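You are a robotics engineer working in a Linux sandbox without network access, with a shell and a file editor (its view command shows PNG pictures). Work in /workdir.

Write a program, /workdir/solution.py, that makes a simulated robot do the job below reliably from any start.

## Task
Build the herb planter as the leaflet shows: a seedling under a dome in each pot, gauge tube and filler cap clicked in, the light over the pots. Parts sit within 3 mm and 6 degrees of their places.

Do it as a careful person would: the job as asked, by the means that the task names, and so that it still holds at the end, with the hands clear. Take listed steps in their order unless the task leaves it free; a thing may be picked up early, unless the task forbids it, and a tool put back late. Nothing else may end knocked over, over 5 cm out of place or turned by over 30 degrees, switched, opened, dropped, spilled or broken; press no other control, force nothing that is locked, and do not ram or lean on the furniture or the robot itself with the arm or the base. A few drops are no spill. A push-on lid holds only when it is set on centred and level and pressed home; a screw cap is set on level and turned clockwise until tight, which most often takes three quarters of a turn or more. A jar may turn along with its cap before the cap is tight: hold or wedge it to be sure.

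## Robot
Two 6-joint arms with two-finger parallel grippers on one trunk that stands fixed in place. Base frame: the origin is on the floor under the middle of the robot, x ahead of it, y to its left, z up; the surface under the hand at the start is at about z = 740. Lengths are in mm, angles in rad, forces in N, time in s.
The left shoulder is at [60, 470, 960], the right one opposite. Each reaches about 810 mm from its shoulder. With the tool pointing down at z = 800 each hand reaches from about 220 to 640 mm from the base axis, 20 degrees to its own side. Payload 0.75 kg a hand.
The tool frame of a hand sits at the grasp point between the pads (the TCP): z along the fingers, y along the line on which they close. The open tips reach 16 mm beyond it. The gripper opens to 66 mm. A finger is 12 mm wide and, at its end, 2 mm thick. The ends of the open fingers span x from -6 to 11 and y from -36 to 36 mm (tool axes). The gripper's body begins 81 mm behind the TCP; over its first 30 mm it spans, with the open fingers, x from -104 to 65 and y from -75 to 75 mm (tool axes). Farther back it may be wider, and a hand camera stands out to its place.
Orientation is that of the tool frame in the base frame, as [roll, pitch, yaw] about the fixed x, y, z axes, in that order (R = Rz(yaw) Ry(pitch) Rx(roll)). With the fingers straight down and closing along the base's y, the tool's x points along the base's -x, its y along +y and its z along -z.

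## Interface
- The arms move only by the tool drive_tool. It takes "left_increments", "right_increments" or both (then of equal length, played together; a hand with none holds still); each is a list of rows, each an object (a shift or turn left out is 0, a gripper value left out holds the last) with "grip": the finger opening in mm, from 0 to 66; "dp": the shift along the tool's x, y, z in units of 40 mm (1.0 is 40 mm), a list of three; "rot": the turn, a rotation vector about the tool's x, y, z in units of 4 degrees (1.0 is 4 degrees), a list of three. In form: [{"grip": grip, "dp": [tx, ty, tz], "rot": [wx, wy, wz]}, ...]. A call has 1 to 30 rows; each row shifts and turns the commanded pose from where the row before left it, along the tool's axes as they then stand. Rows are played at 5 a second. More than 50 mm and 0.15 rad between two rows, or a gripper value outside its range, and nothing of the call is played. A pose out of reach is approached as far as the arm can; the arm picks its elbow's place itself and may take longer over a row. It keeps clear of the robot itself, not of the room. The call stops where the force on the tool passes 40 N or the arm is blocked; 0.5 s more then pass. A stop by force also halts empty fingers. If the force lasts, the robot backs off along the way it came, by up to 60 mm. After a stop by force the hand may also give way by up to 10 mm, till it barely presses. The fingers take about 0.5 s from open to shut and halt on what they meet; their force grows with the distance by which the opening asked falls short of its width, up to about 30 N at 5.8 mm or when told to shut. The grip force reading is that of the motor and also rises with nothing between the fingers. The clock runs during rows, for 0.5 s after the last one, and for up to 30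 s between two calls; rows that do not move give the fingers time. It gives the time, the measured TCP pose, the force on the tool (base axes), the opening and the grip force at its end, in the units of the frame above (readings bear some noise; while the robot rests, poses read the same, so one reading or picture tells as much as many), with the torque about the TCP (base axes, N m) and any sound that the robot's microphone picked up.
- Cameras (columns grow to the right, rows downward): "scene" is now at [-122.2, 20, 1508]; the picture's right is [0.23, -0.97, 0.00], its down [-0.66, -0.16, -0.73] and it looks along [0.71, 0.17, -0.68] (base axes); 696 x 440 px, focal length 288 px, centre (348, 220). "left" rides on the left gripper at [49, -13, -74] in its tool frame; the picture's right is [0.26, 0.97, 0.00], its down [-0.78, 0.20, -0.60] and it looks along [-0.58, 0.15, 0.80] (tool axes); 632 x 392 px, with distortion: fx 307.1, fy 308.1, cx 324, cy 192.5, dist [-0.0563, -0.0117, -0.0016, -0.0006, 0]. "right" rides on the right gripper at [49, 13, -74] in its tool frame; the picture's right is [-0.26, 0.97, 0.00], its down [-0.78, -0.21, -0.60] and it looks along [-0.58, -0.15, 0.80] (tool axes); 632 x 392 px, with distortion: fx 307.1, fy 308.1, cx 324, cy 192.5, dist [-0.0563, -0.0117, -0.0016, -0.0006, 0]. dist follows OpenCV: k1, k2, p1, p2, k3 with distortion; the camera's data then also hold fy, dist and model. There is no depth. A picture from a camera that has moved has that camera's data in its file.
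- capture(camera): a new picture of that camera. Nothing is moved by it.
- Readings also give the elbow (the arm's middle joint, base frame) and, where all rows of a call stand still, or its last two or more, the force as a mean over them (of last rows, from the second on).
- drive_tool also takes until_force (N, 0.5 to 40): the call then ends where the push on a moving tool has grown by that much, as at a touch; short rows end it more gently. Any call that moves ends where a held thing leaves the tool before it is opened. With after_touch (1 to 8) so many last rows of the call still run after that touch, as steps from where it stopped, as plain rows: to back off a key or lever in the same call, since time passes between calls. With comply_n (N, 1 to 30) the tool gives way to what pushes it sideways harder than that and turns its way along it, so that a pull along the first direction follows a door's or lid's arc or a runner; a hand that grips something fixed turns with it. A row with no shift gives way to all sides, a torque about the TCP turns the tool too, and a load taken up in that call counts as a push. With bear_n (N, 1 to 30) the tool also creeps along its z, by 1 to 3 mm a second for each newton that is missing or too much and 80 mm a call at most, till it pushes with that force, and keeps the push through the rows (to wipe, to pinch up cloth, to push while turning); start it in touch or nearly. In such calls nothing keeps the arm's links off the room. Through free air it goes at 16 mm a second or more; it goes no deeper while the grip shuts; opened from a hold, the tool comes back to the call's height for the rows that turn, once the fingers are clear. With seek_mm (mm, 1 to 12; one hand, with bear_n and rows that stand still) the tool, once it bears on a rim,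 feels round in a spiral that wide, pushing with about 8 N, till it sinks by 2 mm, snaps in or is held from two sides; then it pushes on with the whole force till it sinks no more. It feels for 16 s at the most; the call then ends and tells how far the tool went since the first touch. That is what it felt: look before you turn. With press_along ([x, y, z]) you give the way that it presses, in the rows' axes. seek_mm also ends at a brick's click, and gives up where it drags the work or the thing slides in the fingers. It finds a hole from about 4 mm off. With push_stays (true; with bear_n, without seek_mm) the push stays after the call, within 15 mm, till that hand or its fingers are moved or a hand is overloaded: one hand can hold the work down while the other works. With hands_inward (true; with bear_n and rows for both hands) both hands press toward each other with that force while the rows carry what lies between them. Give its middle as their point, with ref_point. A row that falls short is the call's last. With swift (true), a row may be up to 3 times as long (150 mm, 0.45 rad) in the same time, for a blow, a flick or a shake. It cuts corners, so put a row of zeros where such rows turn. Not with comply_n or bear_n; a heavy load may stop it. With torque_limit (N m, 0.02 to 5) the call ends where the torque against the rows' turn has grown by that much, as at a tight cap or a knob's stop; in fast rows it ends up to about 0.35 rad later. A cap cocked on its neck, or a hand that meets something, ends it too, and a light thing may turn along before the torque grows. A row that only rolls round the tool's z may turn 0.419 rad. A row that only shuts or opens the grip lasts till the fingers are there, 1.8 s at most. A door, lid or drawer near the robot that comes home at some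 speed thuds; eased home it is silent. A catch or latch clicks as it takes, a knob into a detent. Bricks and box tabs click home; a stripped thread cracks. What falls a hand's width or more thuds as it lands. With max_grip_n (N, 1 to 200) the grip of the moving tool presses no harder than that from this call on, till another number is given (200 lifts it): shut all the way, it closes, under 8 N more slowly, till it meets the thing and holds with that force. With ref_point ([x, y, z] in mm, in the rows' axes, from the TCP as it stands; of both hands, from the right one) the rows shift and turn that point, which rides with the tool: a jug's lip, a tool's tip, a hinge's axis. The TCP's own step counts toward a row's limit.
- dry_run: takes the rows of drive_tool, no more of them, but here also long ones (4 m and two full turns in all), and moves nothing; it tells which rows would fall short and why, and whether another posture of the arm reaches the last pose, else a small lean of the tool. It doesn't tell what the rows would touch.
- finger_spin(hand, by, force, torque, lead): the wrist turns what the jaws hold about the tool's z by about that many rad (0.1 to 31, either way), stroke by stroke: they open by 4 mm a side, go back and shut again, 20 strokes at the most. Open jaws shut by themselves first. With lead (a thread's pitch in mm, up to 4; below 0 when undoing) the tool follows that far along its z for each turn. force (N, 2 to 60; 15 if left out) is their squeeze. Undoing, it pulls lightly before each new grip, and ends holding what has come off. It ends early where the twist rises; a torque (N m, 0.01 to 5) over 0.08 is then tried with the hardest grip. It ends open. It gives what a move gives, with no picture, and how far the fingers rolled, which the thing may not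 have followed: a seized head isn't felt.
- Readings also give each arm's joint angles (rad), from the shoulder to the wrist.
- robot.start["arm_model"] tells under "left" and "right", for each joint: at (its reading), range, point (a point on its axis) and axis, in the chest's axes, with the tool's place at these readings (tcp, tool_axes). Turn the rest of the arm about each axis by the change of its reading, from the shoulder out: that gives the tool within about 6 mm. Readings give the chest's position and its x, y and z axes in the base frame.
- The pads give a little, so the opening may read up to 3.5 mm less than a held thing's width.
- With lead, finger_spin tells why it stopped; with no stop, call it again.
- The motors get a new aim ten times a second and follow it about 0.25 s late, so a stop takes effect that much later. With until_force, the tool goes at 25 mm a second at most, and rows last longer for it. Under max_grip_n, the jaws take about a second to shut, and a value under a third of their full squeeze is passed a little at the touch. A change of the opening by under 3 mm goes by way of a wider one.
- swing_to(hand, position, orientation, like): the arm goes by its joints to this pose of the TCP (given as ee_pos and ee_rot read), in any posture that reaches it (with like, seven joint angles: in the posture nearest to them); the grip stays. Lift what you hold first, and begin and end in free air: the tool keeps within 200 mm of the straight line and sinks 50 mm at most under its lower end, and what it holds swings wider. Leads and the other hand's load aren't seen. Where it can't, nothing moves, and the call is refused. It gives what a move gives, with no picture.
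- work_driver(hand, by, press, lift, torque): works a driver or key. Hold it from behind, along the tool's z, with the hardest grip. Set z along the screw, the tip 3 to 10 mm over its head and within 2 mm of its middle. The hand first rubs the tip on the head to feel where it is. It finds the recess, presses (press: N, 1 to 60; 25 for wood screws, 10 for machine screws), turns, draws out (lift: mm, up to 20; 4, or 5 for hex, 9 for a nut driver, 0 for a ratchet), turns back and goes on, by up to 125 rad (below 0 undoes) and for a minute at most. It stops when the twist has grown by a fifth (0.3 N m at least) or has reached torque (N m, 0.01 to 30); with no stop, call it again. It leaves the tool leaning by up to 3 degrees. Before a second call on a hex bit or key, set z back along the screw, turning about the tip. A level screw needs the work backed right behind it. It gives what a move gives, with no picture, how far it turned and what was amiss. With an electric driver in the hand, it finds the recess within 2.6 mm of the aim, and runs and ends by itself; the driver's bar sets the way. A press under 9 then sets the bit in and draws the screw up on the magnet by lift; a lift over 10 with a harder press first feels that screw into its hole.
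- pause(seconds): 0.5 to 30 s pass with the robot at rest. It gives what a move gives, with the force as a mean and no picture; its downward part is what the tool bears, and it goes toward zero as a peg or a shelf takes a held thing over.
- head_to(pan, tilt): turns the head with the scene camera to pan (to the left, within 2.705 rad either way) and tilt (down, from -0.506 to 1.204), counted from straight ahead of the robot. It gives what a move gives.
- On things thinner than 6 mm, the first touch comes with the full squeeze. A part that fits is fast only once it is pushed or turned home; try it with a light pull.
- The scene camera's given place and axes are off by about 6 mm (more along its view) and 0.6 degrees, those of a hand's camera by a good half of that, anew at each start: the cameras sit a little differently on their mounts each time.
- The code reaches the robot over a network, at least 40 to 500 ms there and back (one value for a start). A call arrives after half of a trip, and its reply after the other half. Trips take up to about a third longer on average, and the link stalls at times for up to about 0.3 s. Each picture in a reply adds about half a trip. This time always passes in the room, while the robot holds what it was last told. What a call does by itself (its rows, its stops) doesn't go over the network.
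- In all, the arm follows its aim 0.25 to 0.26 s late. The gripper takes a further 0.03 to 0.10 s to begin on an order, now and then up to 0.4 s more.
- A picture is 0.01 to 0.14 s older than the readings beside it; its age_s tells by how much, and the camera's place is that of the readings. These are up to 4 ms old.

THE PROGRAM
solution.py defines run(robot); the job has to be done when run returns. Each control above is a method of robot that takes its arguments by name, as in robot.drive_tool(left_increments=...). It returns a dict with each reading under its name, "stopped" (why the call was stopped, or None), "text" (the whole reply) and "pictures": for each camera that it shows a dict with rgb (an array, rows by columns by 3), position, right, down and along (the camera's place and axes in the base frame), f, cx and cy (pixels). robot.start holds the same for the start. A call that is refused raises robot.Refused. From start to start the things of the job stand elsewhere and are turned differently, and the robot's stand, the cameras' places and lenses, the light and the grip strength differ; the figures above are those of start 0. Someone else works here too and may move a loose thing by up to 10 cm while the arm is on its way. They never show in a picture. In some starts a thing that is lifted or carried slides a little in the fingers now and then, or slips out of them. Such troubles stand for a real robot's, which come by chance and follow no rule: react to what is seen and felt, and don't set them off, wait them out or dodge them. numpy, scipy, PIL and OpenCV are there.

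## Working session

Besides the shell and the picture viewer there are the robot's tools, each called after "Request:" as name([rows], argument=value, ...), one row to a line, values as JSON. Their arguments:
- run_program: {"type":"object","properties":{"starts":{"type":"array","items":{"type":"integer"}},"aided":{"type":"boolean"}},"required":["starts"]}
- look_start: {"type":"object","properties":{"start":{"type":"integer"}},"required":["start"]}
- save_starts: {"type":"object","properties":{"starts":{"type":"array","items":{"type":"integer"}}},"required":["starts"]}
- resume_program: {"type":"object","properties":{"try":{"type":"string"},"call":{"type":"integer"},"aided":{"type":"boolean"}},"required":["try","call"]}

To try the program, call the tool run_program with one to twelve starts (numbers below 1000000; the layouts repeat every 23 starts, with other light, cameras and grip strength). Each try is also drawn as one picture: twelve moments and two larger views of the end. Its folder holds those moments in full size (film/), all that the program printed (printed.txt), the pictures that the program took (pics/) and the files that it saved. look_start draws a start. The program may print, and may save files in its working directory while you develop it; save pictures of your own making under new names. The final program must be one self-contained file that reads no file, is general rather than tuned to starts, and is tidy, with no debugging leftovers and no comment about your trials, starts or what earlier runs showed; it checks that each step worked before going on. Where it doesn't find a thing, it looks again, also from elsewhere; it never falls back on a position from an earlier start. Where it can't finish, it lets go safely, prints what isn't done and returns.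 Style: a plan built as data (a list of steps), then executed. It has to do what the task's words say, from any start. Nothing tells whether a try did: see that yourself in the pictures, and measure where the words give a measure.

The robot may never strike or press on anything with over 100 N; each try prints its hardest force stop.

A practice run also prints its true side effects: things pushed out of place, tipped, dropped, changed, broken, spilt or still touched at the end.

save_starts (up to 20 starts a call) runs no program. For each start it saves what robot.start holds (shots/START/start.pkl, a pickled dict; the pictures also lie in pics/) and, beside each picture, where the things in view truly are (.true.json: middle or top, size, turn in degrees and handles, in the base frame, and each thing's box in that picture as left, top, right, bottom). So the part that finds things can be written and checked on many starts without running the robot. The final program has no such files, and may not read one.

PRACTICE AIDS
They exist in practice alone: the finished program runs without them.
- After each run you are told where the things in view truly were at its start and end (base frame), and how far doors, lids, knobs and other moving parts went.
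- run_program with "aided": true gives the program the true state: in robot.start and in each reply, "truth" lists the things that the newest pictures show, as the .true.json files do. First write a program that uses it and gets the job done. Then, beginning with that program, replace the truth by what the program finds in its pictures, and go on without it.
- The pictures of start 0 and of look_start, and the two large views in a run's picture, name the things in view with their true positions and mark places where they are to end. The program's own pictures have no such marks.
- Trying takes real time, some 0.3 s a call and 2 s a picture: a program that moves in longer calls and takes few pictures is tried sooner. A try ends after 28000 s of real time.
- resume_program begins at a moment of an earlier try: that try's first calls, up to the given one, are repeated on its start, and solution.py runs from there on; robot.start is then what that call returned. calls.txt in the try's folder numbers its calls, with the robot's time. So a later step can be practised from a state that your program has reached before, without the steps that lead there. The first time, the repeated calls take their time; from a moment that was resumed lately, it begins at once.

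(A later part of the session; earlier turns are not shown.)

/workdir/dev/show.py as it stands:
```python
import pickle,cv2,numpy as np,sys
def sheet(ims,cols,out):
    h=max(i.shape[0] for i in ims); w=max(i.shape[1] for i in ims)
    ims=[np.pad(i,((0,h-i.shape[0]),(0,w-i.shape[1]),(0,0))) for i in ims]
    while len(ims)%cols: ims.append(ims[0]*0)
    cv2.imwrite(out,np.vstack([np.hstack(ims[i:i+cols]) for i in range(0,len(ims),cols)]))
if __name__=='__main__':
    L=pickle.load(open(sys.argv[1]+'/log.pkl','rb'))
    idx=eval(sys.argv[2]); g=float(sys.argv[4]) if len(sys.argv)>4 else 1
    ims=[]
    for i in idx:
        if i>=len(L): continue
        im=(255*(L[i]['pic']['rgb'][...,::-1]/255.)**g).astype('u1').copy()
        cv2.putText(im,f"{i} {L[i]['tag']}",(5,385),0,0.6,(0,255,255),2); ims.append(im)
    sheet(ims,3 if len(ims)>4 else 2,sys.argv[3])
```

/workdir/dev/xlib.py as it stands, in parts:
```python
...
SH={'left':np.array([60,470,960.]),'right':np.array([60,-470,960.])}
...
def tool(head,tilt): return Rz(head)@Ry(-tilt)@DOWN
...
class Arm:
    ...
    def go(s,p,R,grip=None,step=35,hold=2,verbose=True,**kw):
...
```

View /tmp/a.png

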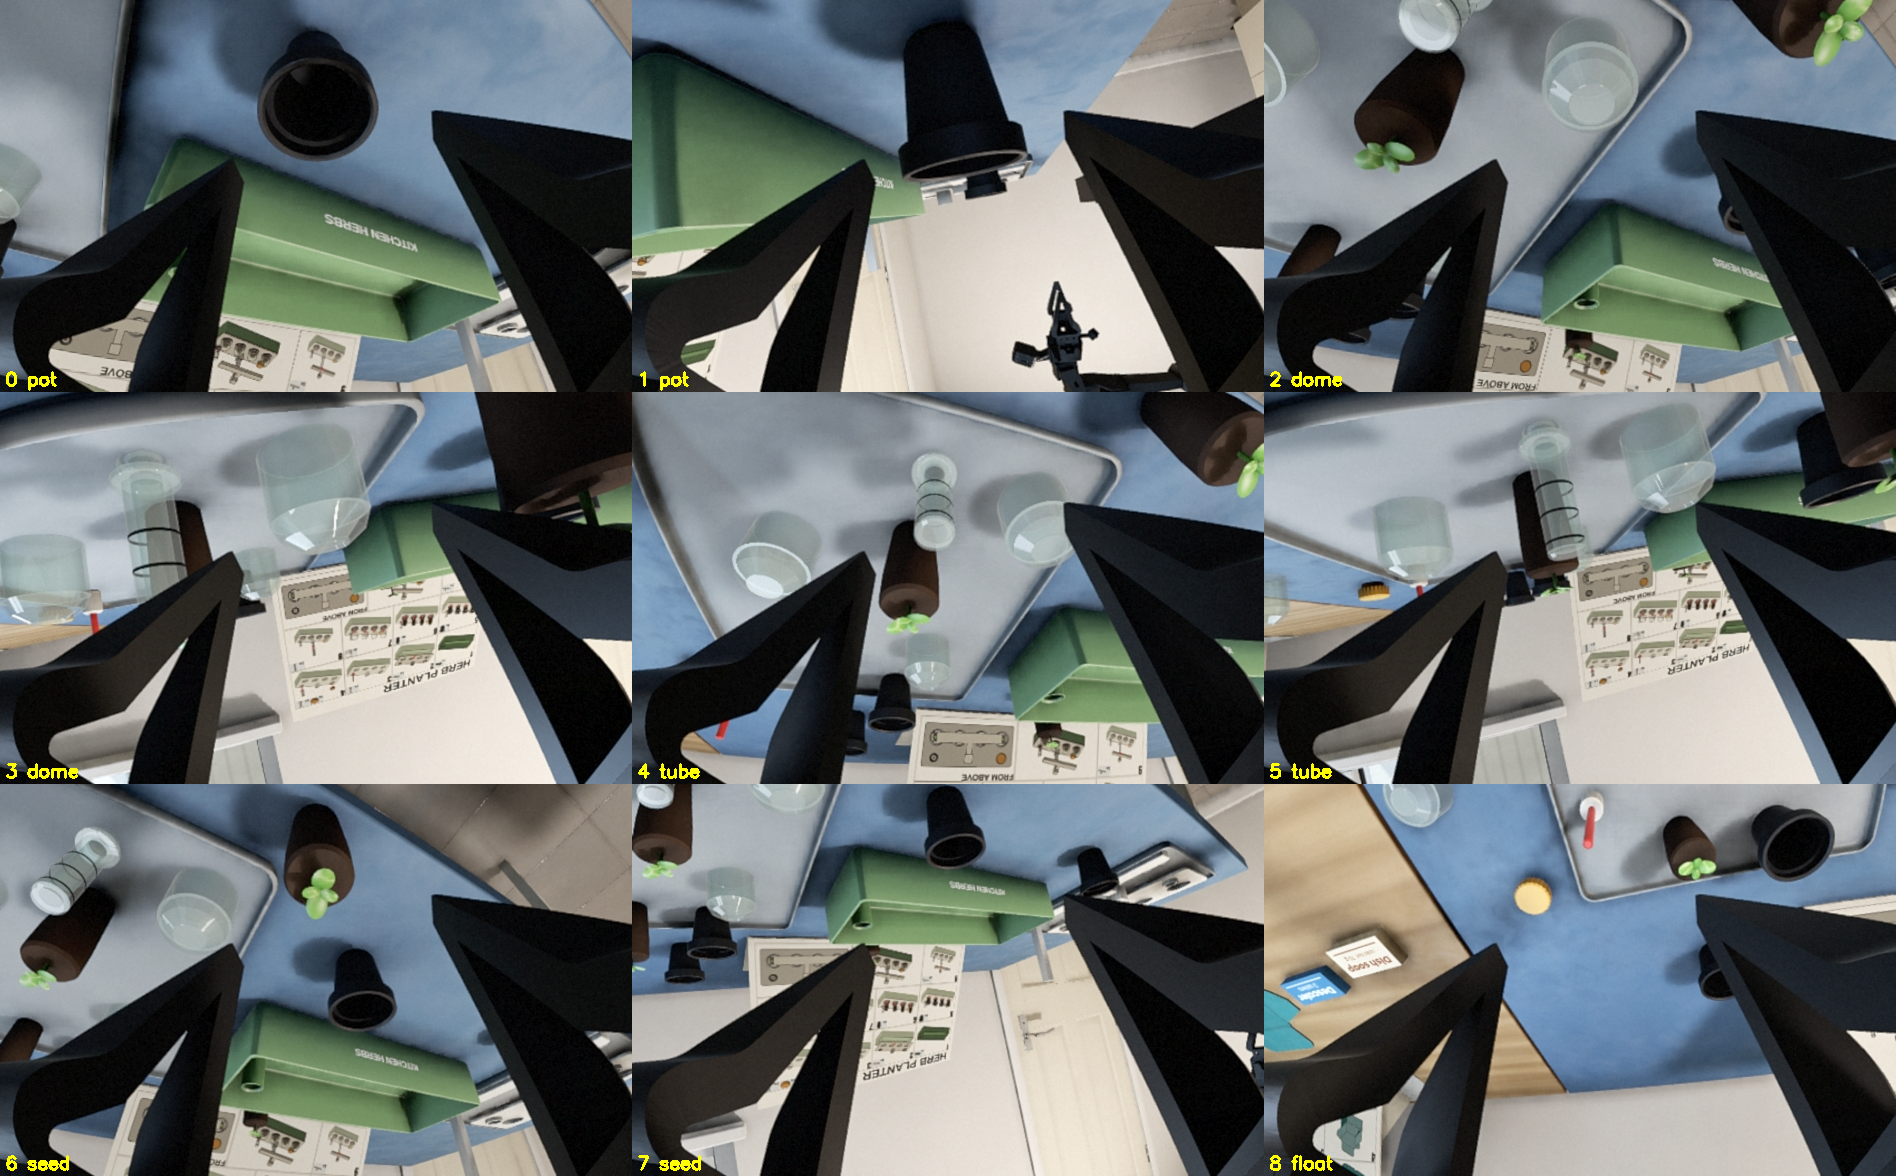

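View /tmp/b.png

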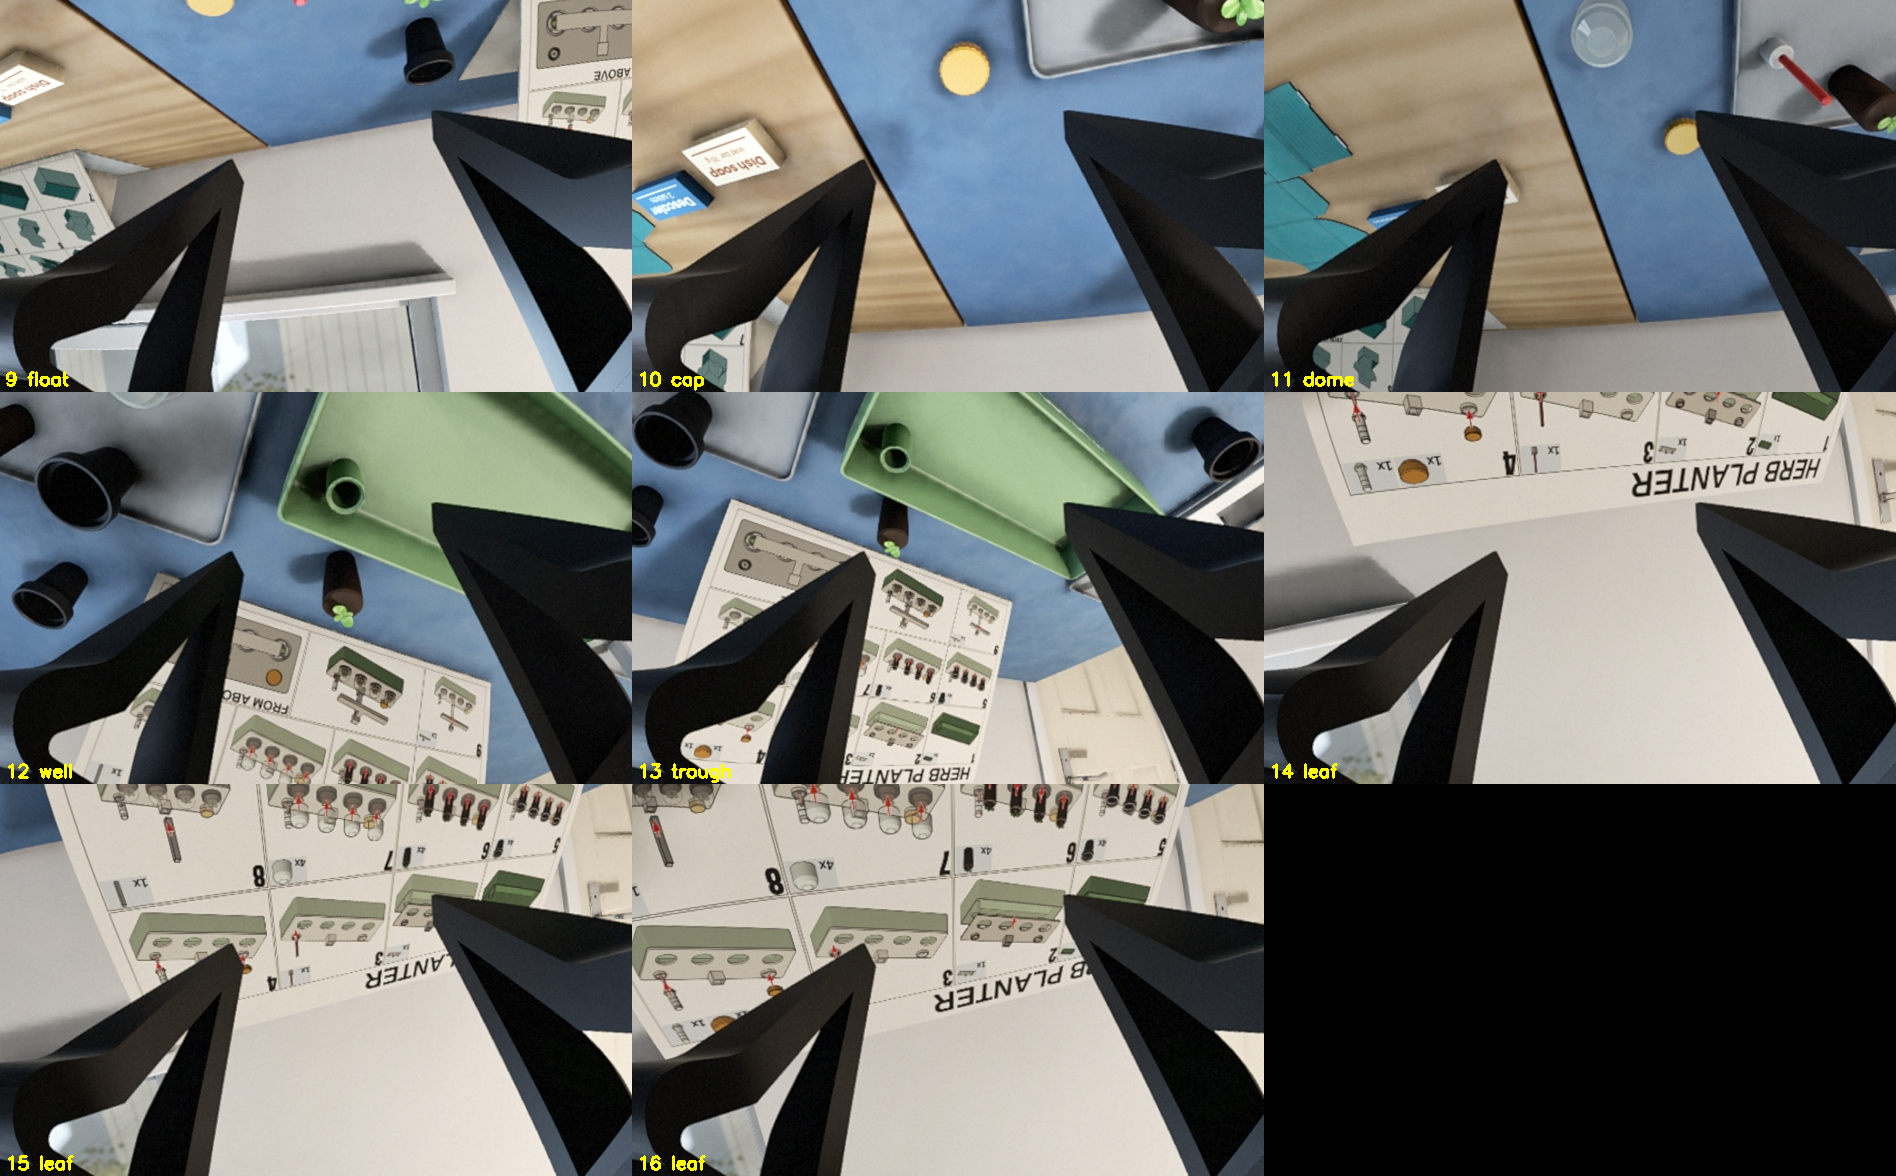

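```bash
cd /workdir; python3 -c "
import pickle,cv2,numpy as np,sys
sys.path.insert(0,'dev')
from show import sheet
L=pickle.load(open('runs/007_start0/log.pkl','rb'))
def c(i,x0,y0,w,h,s,g=0.8):
    im=L[i]['pic']['rgb'][y0:y0+h,x0:x0+w,::-1][::-1,::-1]
    im=(255*(im/255.)**g).astype('u1')
    return cv2.resize(im,None,fx=s,fy=s,interpolation=cv2.INTER_CUBIC)
sheet([c(14,60,0,280,140,2.6,1.3),c(3,90,20,300,180,2.5,1),c(1,230,10,220,190,2.4,.5),c(1,360,270,130,122,3.6),c(5,60,10,280,210,2.1,1),c(4,230,40,220,140,3.2,1)],2,'/tmp/a.png')
"
```

```text
(no output)
```

View /tmp/a.png

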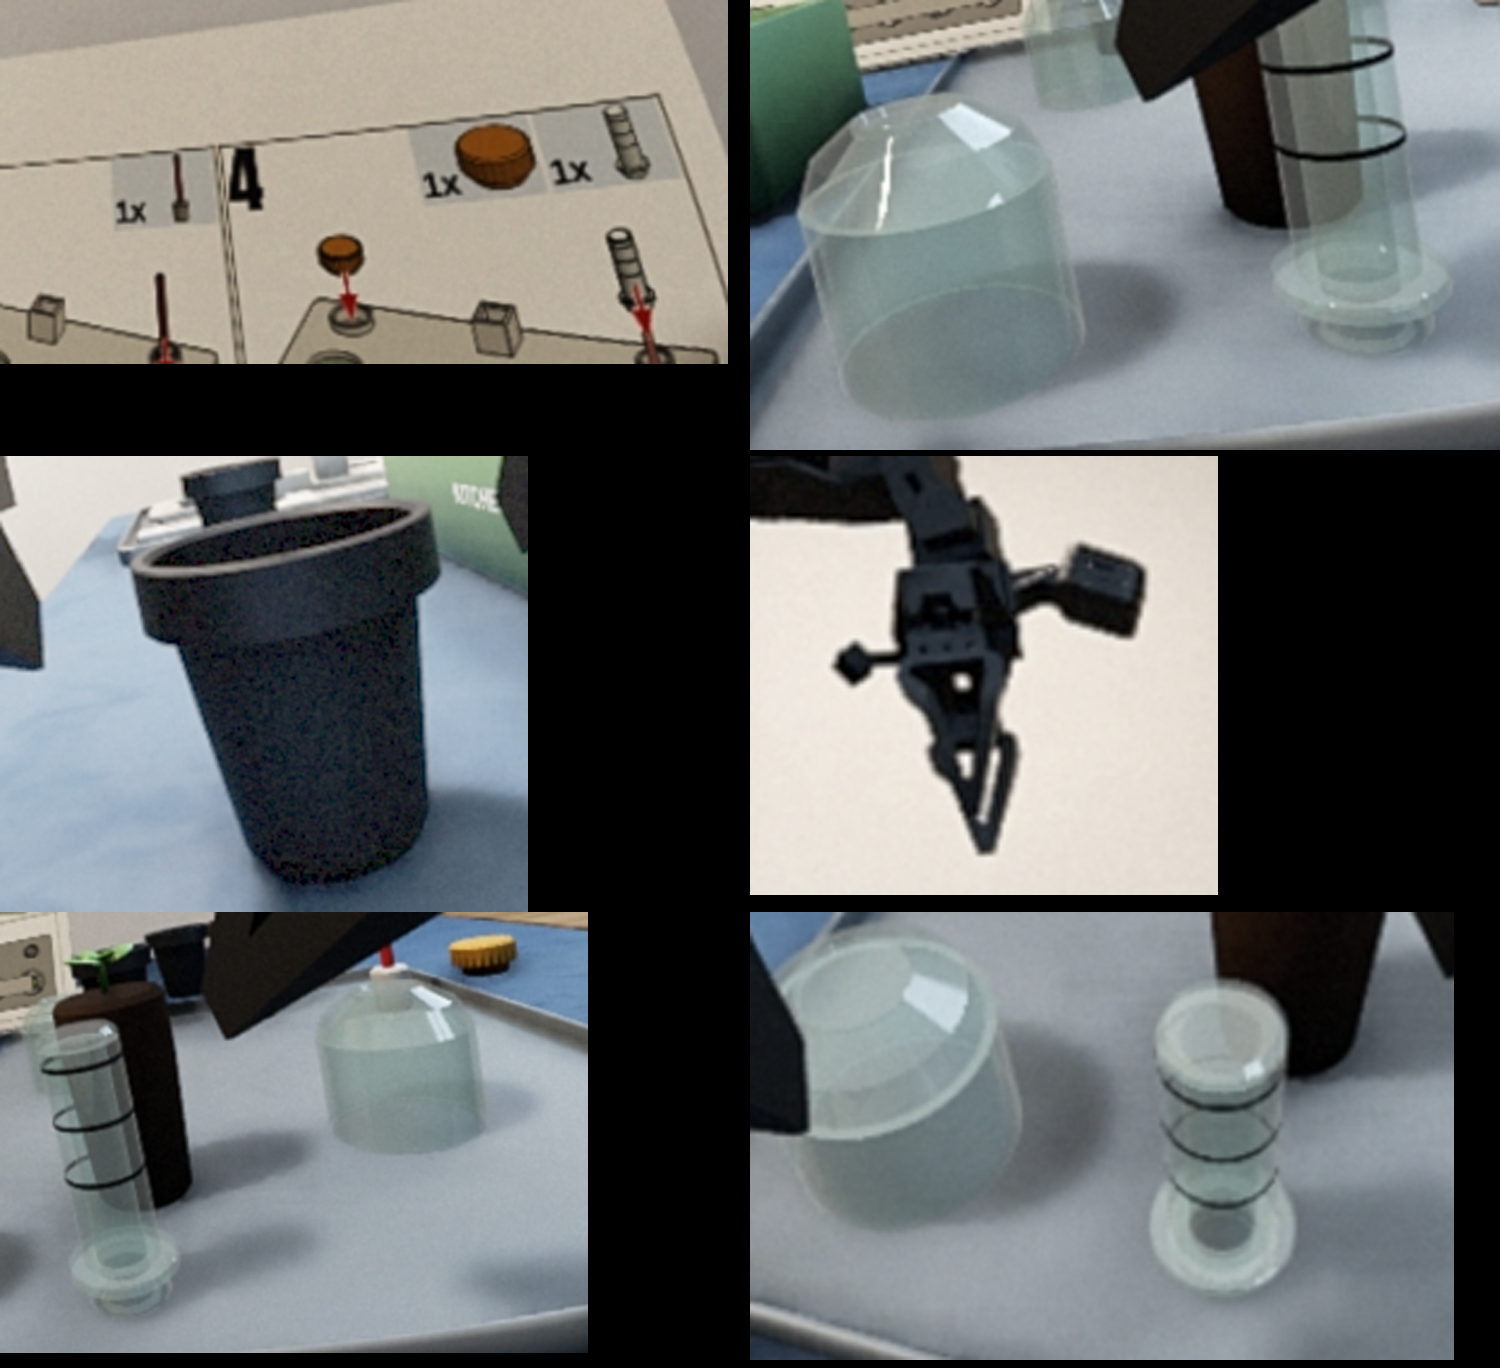

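```bash
cd /workdir; cat > dev/vis.py <<'E'
import numpy as np, cv2, pickle
from scipy.spatial.transform import Rotation as Rot
from scipy.optimize import least_squares
from xlib import Rz,Ry,Rx
def rv(v): return Rot.from_rotvec(v).as_matrix()
class Cam:
    def __init__(s,pic):
        s.p=np.array(pic['position'],float); R=np.array([pic['right'],pic['down'],pic['along']],float).T
        u,_,vt=np.linalg.svd(R); s.R=u@vt
        s.f=np.array([pic['f'],pic.get('fy',pic['f'])]); s.c=np.array([pic['cx'],pic['cy']]); s.k=np.array(pic.get('dist',np.zeros(5)),float)
        s.rgb=pic['rgb']; s.h,s.w=s.rgb.shape[:2]
    def moved(s,x):
        import copy; c=copy.copy(s); c.R=s.R@rv(x[:3]); c.p=s.p+s.R@x[3:6]; return c
    def project(s,P):
        Q=(np.asarray(P,float)-s.p)@s.R; z=np.maximum(Q[...,2],1); x=Q[...,0]/z; y=Q[...,1]/z
        r2=np.minimum(x*x+y*y,2.2); k1,k2,p1,p2,k3=s.k; g=1+r2*(k1+r2*(k2+r2*k3))
        return np.stack([x*g+2*p1*x*y+p2*(r2+2*x*x),y*g+p1*(r2+2*y*y)+2*p2*x*y],-1)*s.f+s.c
    def ray(s,uv):
        d=(np.asarray(uv,float)-s.c)/s.f; x,y=d[...,0].copy(),d[...,1].copy(); k1,k2,p1,p2,k3=s.k
        for _ in range(8):
            r2=x*x+y*y; g=1+r2*(k1+r2*(k2+r2*k3)); x,y=(d[...,0]-2*p1*x*y-p2*(r2+2*x*x))/g,(d[...,1]-p1*(r2+2*y*y)-2*p2*x*y)/g
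        return np.stack([x,y,np.ones_like(x)],-1)@s.R.T
    def onz(s,uv,z):
        d=s.ray(uv); return s.p+d*((z-s.p[2])/d[...,2])[...,None]
def sample(im,uv):
    sh=uv.shape[:-1]; u=uv.reshape(sh[0],-1,2).astype('f4')
    return cv2.remap(im,u[...,0],u[...,1],cv2.INTER_LINEAR,borderMode=cv2.BORDER_REPLICATE).reshape(sh+im.shape[2:])
def rect(cam,z,x0,x1,y0,y1,res):
    X,Y=np.meshgrid(np.arange(x1,x0,-res),np.arange(y1,y0,-res),indexing='ij')
    return sample(cam.rgb,cam.project(np.stack([X,Y,np.full_like(X,z)],-1)))
E
python3 -c "
import sys; sys.path.insert(0,'dev')
from vis import *; from show import sheet
L=pickle.load(open('runs/006_start0/log.pkl','rb'))
ims=[]
for i in (0,2,3,4,5,6):
    im=rect(Cam(L[i]['pic']),754,310,650,290,480,0.5)[...,::-1].copy()
    cv2.rectangle(im,(int((480-448)*2),int((650-630)*2)),(int((480-320)*2),int((650-330)*2)),(0,0,255),1); ims.append(im)
    print(L[i]['read']['left_joint angles'])
sheet(ims,6,'/tmp/a.png')
"
```

```text
[0.182, 0.234, 0.0, 1.71, 0.01, 1.204, -1.391]
[0.307, 0.19, 0.0, 1.785, 0.012, 1.176, 0.298]
[0.349, 0.255, 0.0, 1.677, 0.009, 1.21, 1.127]
[0.342, 0.346, 0.0, 1.541, 0.007, 1.255, 1.906]
[0.234, 0.606, 0.0, 1.147, 0.094, 1.731, 0.234]
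[0.244, 0.714, 0.0, 1.319, 0.073, 1.361, 0.22]
```

View /tmp/a.png

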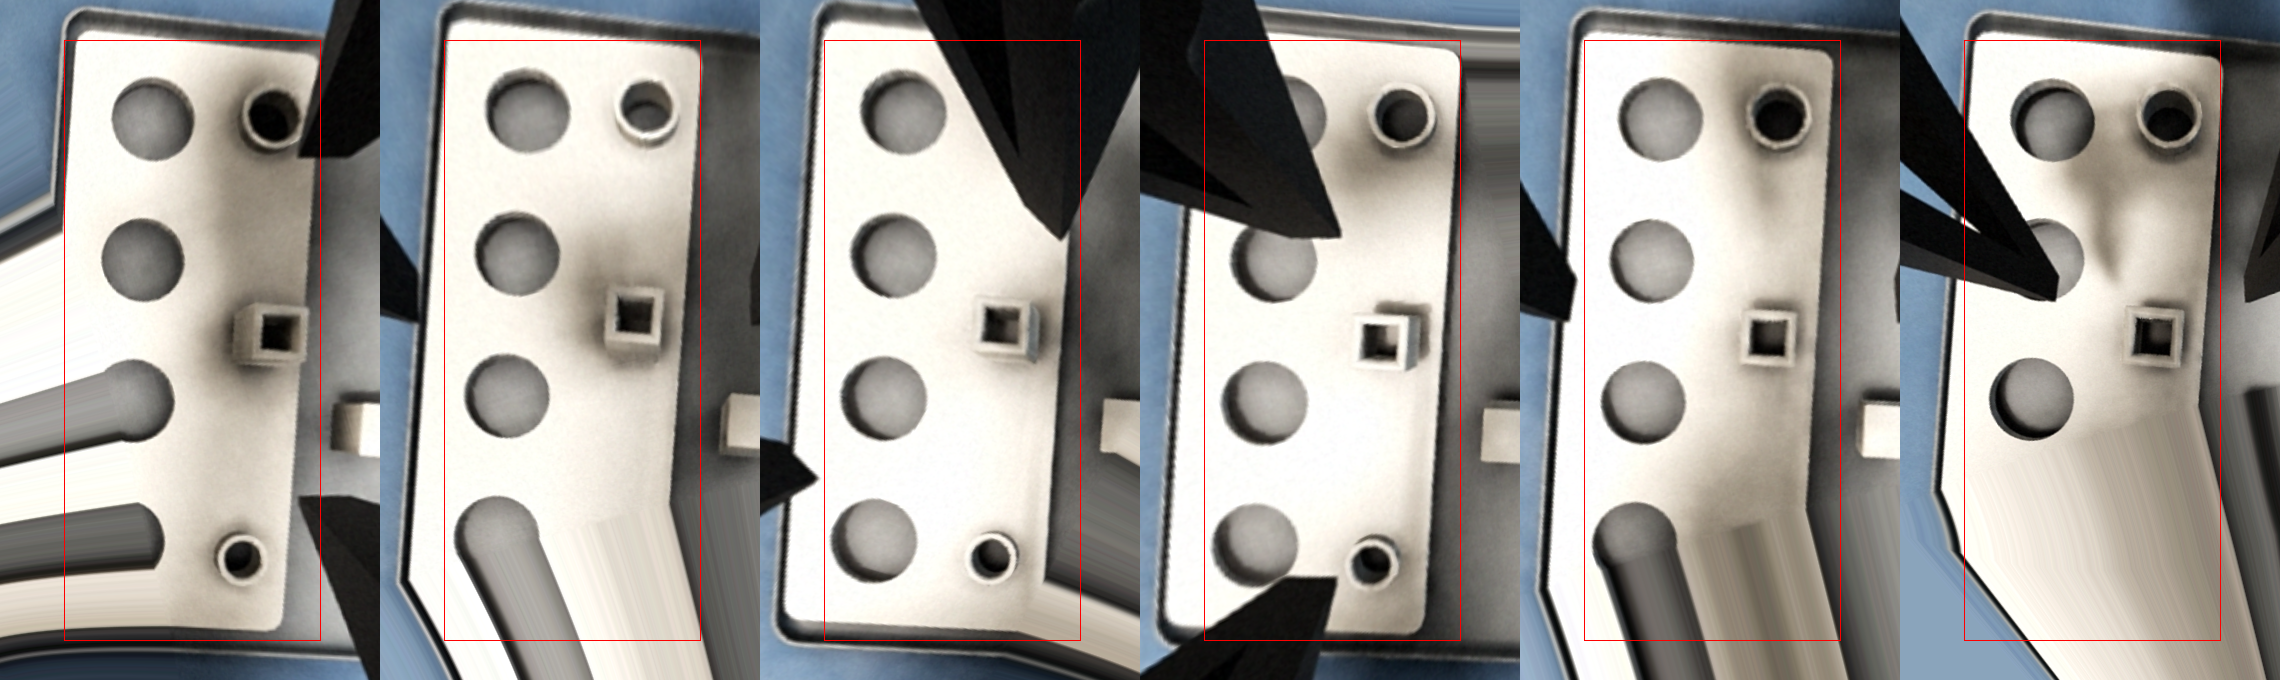

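```bash
cd /workdir; cat > dev/deckfit.py <<'E'
import sys; sys.path.insert(0,'/workdir/dev')
from vis import *; from show import sheet
def circ(cx,cy,z,r,n,sgn):
    a=np.arange(n)*2*np.pi/n; N=np.stack([np.cos(a),np.sin(a),0*a],-1)
    return np.array([cx,cy,z])+r*N, N*sgn
def seg(a,b,n,N):
    t=np.linspace(0,1,n)[:,None]; return np.array(a)*(1-t)+np.array(b)*t, np.tile(np.array(N,float),(n,1))
G=dict(pitch=70,hy=-22,hr=20.5,hx0=0,gx=110,gy=38,gr=9.5,gz=8,fx=-110,fy=38,fr=12,fz=8,sx=0,sy=40,sz=28,sh=8.5,W=64)
def model(g):
    C=[]
    for i in range(4): C.append(circ((i-1.5)*g['pitch']+g['hx0'],g['hy'],0,g['hr'],32,-1))
    W=g['W']
    C+=[seg([-140,W,0],[140,W,0],40,[0,1,0]),seg([-140,-W,0],[140,-W,0],40,[0,-1,0]),seg([150,-54,0],[150,54,0],20,[1,0,0]),seg([-150,-54,0],[-150,54,0],20,[-1,0,0])]
    C+=[circ(g['gx'],g['gy'],g['gz'],g['gr'],20,-1),circ(g['fx'],g['fy'],g['fz'],g['fr'],20,-1)]
    h=g['sh']; c=np.array([g['sx'],g['sy'],g['sz']])
    for n in ([1,0,0],[0,1,0],[-1,0,0],[0,-1,0]):
        n=np.array(n,float); t=np.cross([0,0,1],n); C.append(seg(c+h*n-t*(h-2),c+h*n+t*(h-2),5,-n))
    return np.vstack([c[0] for c in C]),np.vstack([c[1] for c in C]),np.concatenate([[i]*len(c[0]) for i,c in enumerate(C)])
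def measure(cam,P,N,w,gray,bad):
    uv=cam.project(P); T=np.cross([0,0,1.],N); t=cam.project(P+T*.3)-uv; n=np.stack([t[:,1],-t[:,0]],-1); n/=np.linalg.norm(n,axis=1)[:,None]+1e-9
    n*=np.sign(((cam.project(P+N*.3)-uv)*n).sum(1))[:,None]
    s=np.arange(-w-1,w+1.01,.5); pr=sample(gray,uv[:,None]+s[None,:,None]*n[:,None])
    g=pr[:,:-2]-pr[:,2:]; sc=g*np.exp(-.5*(s[1:-1]/w)**2); k=np.clip(sc.argmax(1),1,g.shape[1]-2); i=np.arange(len(P))
    a,b,c=g[i,k-1],g[i,k],g[i,k+1]; off=s[1:-1][k]+.5*np.clip(.5*(a-c)/(a-2*b+c-1e-9),-1,1)
    ok=(b>8)&(uv>3).all(1)&(uv<[cam.w-4,cam.h-4]).all(1)&(sample(bad,uv[:,None])[:,0]<.01)&((P-cam.p)@cam.R[:,2]>20)
    return uv+off[:,None]*n,n,ok
if __name__=='__main__':
    L=pickle.load(open('runs/006_start0/log.pkl','rb'))
    m=np.max([l['pic']['rgb'].max(2) for l in L],0); bad=cv2.dilate((cv2.medianBlur(m,5)<110).astype('f4'),np.ones((7,7)))
    idx=[0,1,2,3,4,5,6,7,8,9,10,11,13]
    Rd=Rz(180); pd=np.array([480,384,754.])
    cams=[Cam(L[i]['pic']) for i in idx]
    grays=[cv2.GaussianBlur(c.rgb.astype('f4').mean(2),(0,0),.7) for c in cams]
    R0=Rz(180-4); p0=np.array([480,392,754.])
    X=[]
    for c in cams:
        A=Rd@R0.T; Rn=A@c.R; pn=A@(c.p-p0)+pd
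        X.append(np.r_[Rot.from_matrix(c.R.T@Rn).as_rotvec(),c.R.T@(pn-c.p)])
    X=np.array(X); keys=list(G)
    for it,w in enumerate((14,10,7,5,4,3,3,2,2,2)):
        P,N,I=model(G); Ms=[measure(c.moved(x),P@Rd.T+pd,N@Rd.T,w,g,bad) for c,x,g in zip(cams,X,grays)]
        if it<3: Ms=[(q,n,ok&(I<8)) for q,n,ok in Ms]
        free=keys if it>=3 else ['pitch','hy'] if it>0 else []
        def res(v):
            g=dict(G); g.update(zip(free,v[X.size:])); P=model(g)[0]@Rd.T+pd
            return np.concatenate([((c.moved(x).project(P[ok])-q[ok])*n[ok]).sum(1) for c,x,(q,n,ok) in zip(cams,v[:X.size].reshape(-1,6),Ms)])
        r=least_squares(res,np.r_[X.ravel(),[G[k] for k in free]],loss='cauchy',f_scale=max(.3,w/6),x_scale='jac',max_nfev=12)
        G.update(zip(free,r.x[X.size:])); X=r.x[:X.size].reshape(-1,6)
    print(np.median(abs(r.fun)),{k:round(float(v),2) for k,v in G.items()})
    ims=[];out=[]
    for i,c,x in zip(idx,cams,X):
        c2=c.moved(x); rd=L[i]['read']; tcp=np.array(rd['left_ee_pos']); t2=c2.R@(c.R.T@(tcp-c.p))+c2.p
        print(i,np.degrees(c.R@x[:3]).round(2),(c2.p-c.p).round(1),(t2-tcp).round(1),rd['left_joint angles'])
        out.append((rd,L[i]['pic'],c2.p,c2.R))
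        im=cv2.resize(c.rgb[...,::-1],None,fx=1,fy=1).copy()
        for u in c2.project(model(G)[0]@Rd.T+pd): cv2.circle(im,tuple(np.round(u).astype(int).tolist()),1,(0,0,255),-1)
        ims.append(im)
    sheet([ims[i] for i in (0,7,8,10)],2,'/tmp/a.png'); pickle.dump(out,open('/tmp/poses.pkl','wb'))
E
python3 dev/deckfit.py
```

```text
0.13656831554908355 {'pitch': 72.05, 'hy': -22.05, 'hr': 21.21, 'hx0': -0.01, 'gx': 112.1, 'gy': 37.96, 'gr': 9.41, 'gz': 6.15, 'fx': -112.02, 'fy': 37.99, 'fr': 12.88, 'fz': 6.27, 'sx': 0.02, 'sy': 40.1, 'sz': 24.57, 'sh': 8.1, 'W': 64.01}
0 [-2.97  0.11  4.04] [-8.   5.8  3.3] [-4.6  3.1  5.9] [0.182, 0.234, 0.0, 1.71, 0.01, 1.204, -1.391]
1 [-2.83  0.26  4.16] [-6.6 -0.7  4.8] [-5.  -1.2  5.9] [0.232, 0.19, 0.0, 1.787, 0.01, 1.176, -0.564]
2 [-2.95  0.37  4.19] [-2.  -3.5  7.3] [-3.3 -4.   6.5] [0.307, 0.19, 0.0, 1.785, 0.012, 1.176, 0.298]
3 [-2.87  0.42  4.11] [ 4.  -2.   8.6] [ 0.4 -4.1  6.3] [0.349, 0.255, 0.0, 1.677, 0.009, 1.21, 1.127]
4 [-2.89  0.24  3.86] [6.1 3.2 8.6] [ 2.7 -1.6  6.4] [0.342, 0.346, 0.0, 1.541, 0.007, 1.255, 1.906]
5 [-2.57  0.13  3.5 ] [ 0.8 -0.2  7.9] [-0.1 -2.9  7.4] [0.234, 0.606, 0.0, 1.147, 0.094, 1.731, 0.234]
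6 [-2.36  0.13  4.32] [ 0.5 -2.1  7.9] [-0.6 -3.6  7.4] [0.244, 0.714, 0.0, 1.319, 0.073, 1.361, 0.22]
7 [-2.84  0.22  4.91] [-4.8 -2.5  5. ] [-6.2  1.5  3.9] [0.365, 0.314, 0.0, 2.114, -0.435, 0.349, 0.754]
8 [-2.55  0.02  4.47] [ 4.8 -1.4  5.9] [-0.2 -3.5  3. ] [0.422, 0.489, 0.0, 1.717, -0.304, 0.974, 1.81]
9 [-1.87  0.16  4.95] [ 0.1 -4.3  7.5] [-1.1 -4.7  7.1] [0.318, 0.428, 0.0, 1.876, 0.099, 1.073, 0.255]
10 [5.74 0.3  5.18] [ 12.2 -18.2 -14. ] [ 10.3  -6.9 -12.5] [0.541, 0.108, 0.0, 2.503, -0.969, 0.262, 1.457]
11 [-2.01  0.17  4.94] [ 4.1 -2.2  5.5] [-1.6 -3.7  3.2] [0.565, 0.262, 0.0, 2.155, -0.349, 0.805, 2.037]
13 [-2.87 -0.13  3.85] [ 5.  -0.1  6.6] [ 0.9 -2.6  3.4] [0.33, 0.834, 0.0, 1.107, -0.265, 1.208, 1.646]
```

View /tmp/a.png

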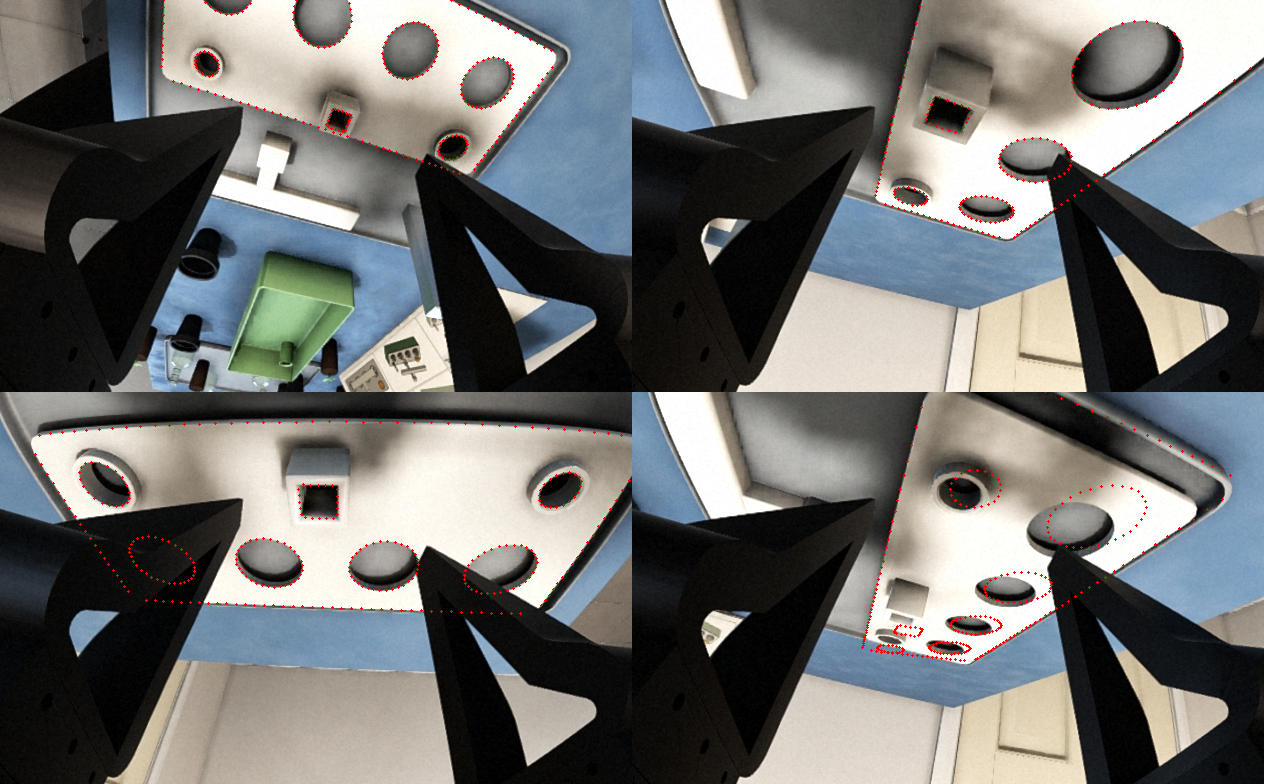

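```bash
cd /workdir; cat > dev/kin0.py <<'E'
import sys; sys.path.insert(0,'/workdir/dev')
from vis import *
def fk(side,q):
    sg=1 if side=='right' else -1
    p=np.array([60,-470.*sg,960]); F=[]; R=np.eye(3)
    def ax(R,a,t): return R@rv(np.array(a,float)*t)
    F.append((p,R@[0,0,sg])); R=ax(R,[0,0,sg],q[0])
    F.append((p,R@[0,1,0])); R=ax(R,[0,1,0],q[1]); p=p+R@[60,0,300]
    F.append((p,R@[0,1,0])); R=ax(R,[0,1,0],q[2]); p=p+R@[0,0,300]
    F.append((p,R@[0,0,sg])); R=ax(R,[0,0,sg],q[3])
    F.append((p,R@[0,1,0])); R=ax(R,[0,1,0],q[4])
    F.append((p,R@[0,0,sg])); R=ax(R,[0,0,sg],q[5]); p=p+R@[0,0,199.8]
    return p,R,F
def Q(rd,side): return np.array(rd[side+'_joint angles'])[[0,1,3,4,5,6]]
if __name__=='__main__':
    D=pickle.load(open('/tmp/poses.pkl','rb')); del D[10]
    for rd,pic,p,R in D[:12:3]:
        for side in('left','right'):
            t,Rt,F=fk(side,Q(rd,side)); Rr=Rot.from_euler('xyz',rd[side+'_ee_rot']).as_matrix()
            print(side,(t-rd[side+'_ee_pos']).round(1),np.degrees(Rot.from_matrix(Rt.T@Rr).as_rotvec()).round(2))
        c=Cam(pic); t,Rt=np.array(rd['left_ee_pos']),Rot.from_euler('xyz',rd['left_ee_rot']).as_matrix(); print('  mount',(Rt.T@(c.p-t)).round(2),(Rt.T@c.R).T.round(4).tolist())
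    def res(v,mode,pr=False):
        out=[]
        for rd,pic,p,R in D:
            q=Q(rd,'left'); t0,R0,F=fk('left',q); c=Cam(pic)
            dq=np.radians(v[:6]).copy()
            t1,R1,_=fk('left',q+dq)
            if mode>=1: t1=t1+v[12:15]
            if mode>=2: t1=t1+R1@v[15:18]
            Rc=R1@R0.T@c.R@rv(np.radians(v[6:9])); pc=t1+R1@(R0.T@(c.p-t0)+v[9:12])
            e=np.r_[np.degrees(Rot.from_matrix(R@Rc.T).as_rotvec())*4,p+[0,0,4]-pc]; out.append(e)
            if pr: print((e/[4,4,4,1,1,1]).round(2))
        return np.r_[np.concatenate(out),v[6:9]/.35*.3,v[9:12]/3*.3,v[12:]*.003]
    for mode in(0,1):
        r=least_squares(res,np.zeros(18),args=(mode,)); print(mode,r.x.round(2)); res(r.x,mode,True)
E
python3 dev/kin0.py
```

```text
left [ 0.8  0.1 -0.1] [ 0.03 -0.17 -0.1 ]
right [0.4 0.3 0.4] [0.03 0.03 0.03]
  mount [ 48.53 -12.38 -73.83] [[0.2563, 0.9666, 0.0014], [-0.776, 0.2066, -0.596], [-0.5763, 0.1516, 0.803]]
left [ 0.4 -0.3  0.3] [-0.09 -0.04 -0.02]
right [ 0.4 -0.   0.4] [0.05 0.08 0.04]
  mount [ 48.27 -12.74 -74.04] [[0.2565, 0.9666, 0.0004], [-0.7765, 0.2063, -0.5954], [-0.5756, 0.1524, 0.8034]]
left [ 0.6  0.4 -0.2] [-0.06  0.03  0.03]
right [ 0.  -0.2  0.2] [-0.01 -0.03  0.04]
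  mount [ 48.2  -12.58 -73.94] [[0.2558, 0.9667, 0.0014], [-0.7757, 0.2061, -0.5965], [-0.577, 0.1515, 0.8026]]
left [ 0.1  0.1 -0.5] [ 0.04 -0.03 -0.07]
right [ 0.1 -0.1 -0. ] [-0.01 -0.15  0.04]
  mount [ 48.28 -12.49 -73.86] [[0.2556, 0.9668, 0.0006], [-0.7761, 0.2056, -0.5962], [-0.5765, 0.1519, 0.8029]]
0 [-1.26 -0.58  0.57  2.98 -0.48  1.71 -0.03 -0.13 -0.08  3.11 -3.33 -8.06
  0.    0.    0.    0.    0.    0.  ]
[-0.1  -0.08 -0.   -0.11  0.61  0.13]
[ 0.06  0.05  0.02  0.56 -0.29  0.29]
[-0.08  0.07  0.05  0.5   0.11  0.64]
[-0.05  0.07  0.09  0.79  0.41  0.33]
[-0.14 -0.12 -0.03 -0.57  0.81  0.32]
[-0.07 -0.04  0.01 -0.49  0.61 -0.33]
[ 0.02  0.01  0.02 -0.7  -0.31 -0.37]
[ 0.1  -0.01  0.03  0.17 -0.99  0.33]
[ 0.02 -0.02 -0.06  0.03 -0.24 -0.35]
[ 0.07 -0.01 -0.02 -0.63 -0.34  0.01]
[ 0.12 -0.   -0.06 -0.35 -0.09  0.06]
[ 0.06 -0.05  0.01 -0.37 -0.12 -0.66]
1 [-1.22 -0.14  0.1   2.99 -0.46  1.75 -0.03 -0.13 -0.07  2.93 -3.56 -7.71
 -2.06  1.01  1.52  0.    0.    0.  ]
[-0.09 -0.06 -0.    0.04  0.47 -0.21]
[ 0.07  0.06  0.02  0.51 -0.22 -0.16]
[-0.08  0.07  0.05  0.3   0.27  0.19]
[-0.04  0.07  0.09  0.59  0.46  0.02]
[-0.12 -0.13 -0.03 -0.6   0.61  0.2 ]
[-0.08 -0.03  0.02 -0.04  0.55  0.07]
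[ 0.02  0.01  0.03 -0.14 -0.38  0.19]
[ 0.11  0.    0.03 -0.08 -0.77  0.08]
[ 0.03 -0.01 -0.06  0.11 -0.36 -0.23]
[ 0.06 -0.01 -0.02 -0.53 -0.24  0.11]
[ 0.13  0.01 -0.07 -0.41  0.1  -0.24]
[ 0.07 -0.04  0.01  0.26 -0.5  -0.02]
```

```bash
cd /workdir
cat >> dev/xlib.py <<'E'
def rv(v): return Rot.from_rotvec(v).as_matrix()
def fk(side,q):
    sg=1 if side=='right' else -1
    p=np.array([60,-470.*sg,960]); R=rv([0,0,sg*q[0]])@rv([0,q[1],0]); p=p+R@[60,0,300]
    R=R@rv([0,q[2],0]); p=p+R@[0,0,300]
    R=R@rv([0,0,sg*q[3]])@rv([0,q[4],0])@rv([0,0,sg*q[5]])
    return p+R@[0,0,199.8],R
def ik(side,p,R):
    sg=1 if side=='right' else -1
    w=p-199.8*R[:,2]-SH[side]; d=np.linalg.norm(w); a=np.hypot(60,300); b=300.
    yaw=np.arctan2(w[1],w[0]); el=np.arctan2(np.hypot(w[0],w[1]),w[2])
    u=el-np.arccos(np.clip((a*a+d*d-b*b)/(2*a*d),-1,1)); f=el+np.arccos(np.clip((b*b+d*d-a*a)/(2*b*d),-1,1))
    q1=u-np.arctan2(60,300); M=(rv([0,0,yaw])@rv([0,f,0])).T@R
    return np.array([sg*yaw,q1,f-q1,sg*np.arctan2(M[1,2],M[0,2]),np.arccos(np.clip(M[2,2],-1,1)),sg*np.arctan2(M[2,1],-M[2,0])])
E
cat > solution.py <<'E'
import sys; sys.path.insert(0,'/workdir/dev')
from xlib import *
def run(robot):
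    R=Arm(robot,'right'); out=[]
    def step(tag,p,Rm,hold=0):
        t=time.time(); d=R.go(p,Rm,hold=hold,verbose=False)
        out.append((tag,d['clock'],ik('right',R.cp,R.cR),ik('right',R.p,R.R),R.cp.copy(),R.p.copy(),d['right_contact_force'],d['right_wrist_torque'],time.time()-t,d['right_joint angles']))
    for p0,Rm in (([430,-150,880],tool(45,10)),([480,0,880],tool(45,30))):
        p0=np.array(p0,float); step('go',p0,Rm)
        for i in range(6): step('hold',p0,Rm,2)
        q=ik('right',p0,Rm)
        for j in range(6):
            for k in list(range(1,9))+list(range(7,-9,-1))+list(range(-7,1)):
                dq=np.zeros(6); dq[j]=k*0.003; step(f'j{j}',*fk('right',q+dq))
        for k in range(1,11): step('down',p0-[0,0,2*k],Rm)
        for k in range(9,-1,-1): step('up',p0-[0,0,2*k],Rm)
    print(robot.dry_run(right_increments=[{'dp':[0,0,10]}])['text'])
    pickle.dump(out,open('out.pkl','wb'))
E
```

```text
(no output)
```

Request:
run_program(starts=[0])

```text
start 0: the program ran to its end; ended at 375 s after 439 calls; force stops 0; side effects: none; picture: runs/008_start0/film.png
truly, at the start (base frame, mm): planter trough middle [522.0, -31.0, 770.0], turned -91.0 degrees; planter deck middle [480.0, 384.0, 763.0], turned 180.0 degrees; seedling pot middle [376.0, -125.0, 766.0], turned -120.0 degrees; basil seedling middle [608.0, -379.0, 780.0], turned -98.0 degrees; seedling dome middle [538.0, -281.0, 765.0], turned -110.0 degrees; seedling pot middle [752.0, -350.0, 766.0], turned -96.0 degrees; basil seedling middle [295.0, -207.0, 776.0], turned -163.0 degrees; seedling dome middle [522.0, -570.0, 761.0], turned 11.0 degrees; seedling pot middle [385.0, 115.0, 766.0], turned 65.0 degrees; basil seedling middle [407.0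, -316.0, 780.0], turned 133.0 degrees; seedling dome middle [368.0, -250.0, 765.0], turned -9.0 degrees; seedling pot middle [618.0, -304.0, 770.0], turned 21.0 degrees; basil seedling middle [633.0, -111.0, 776.0], turned -130.0 degrees; seedling dome middle [426.0, -395.0, 765.0], turned -2.0 degrees; level float middle [568.0, -444.0, 788.0], turned -91.0 degrees; light post middle [604.0, 250.0, 809.0], turned -90.0 degrees
truly, at the end (base frame, mm): planter trough middle [522.0, -31.0, 770.0], turned -91.0 degrees; planter deck middle [480.0, 384.0, 763.0], turned 180.0 degrees; seedling pot middle [376.0, -125.0, 766.0], turned -120.0 degrees; seedling dome middle [538.0, -281.0, 765.0], turned -110.0 degrees; seedling pot middle [752.0, -350.0, 766.0], turned -96.0 degrees; basil seedling middle [295.0, -207.0, 776.0], turned -163.0 degrees; seedling pot middle [385.0, 115.0, 766.0], turned 65.0 degrees; basil seedling middle [407.0, -316.0, 780.0], turned 133.0 degrees; seedling dome middle [368.0, -250.0, 765.0], turned -9.0 degrees; seedling pot middle [618.0, -304.0, 770.0], turned 21.0 degrees; basil seedling middle [633.0, -111.0, 776.0], turned -130.0 degrees; seedling dome middle [426.0, -395.0, 765.0], turned -2.0 degrees; light post middle [604.0, 250.0, 809.0], turned -90.0 degrees; grow light middle [437.0, 250.0, 757.0], turned 0.0 degrees; gauge tube middle [358.0, -313.0, 774.0], turned 101.0 degrees; herb planter leaflet middle [814.0, -60.0, 873.0], turned -93.0 degrees
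right hand would fall short: row 1 (row 1: joint 2 at its end (1 is at the shoulder); short by 272.0 mm and 0.0 rad; no clear posture reaches the last pose from here)
```

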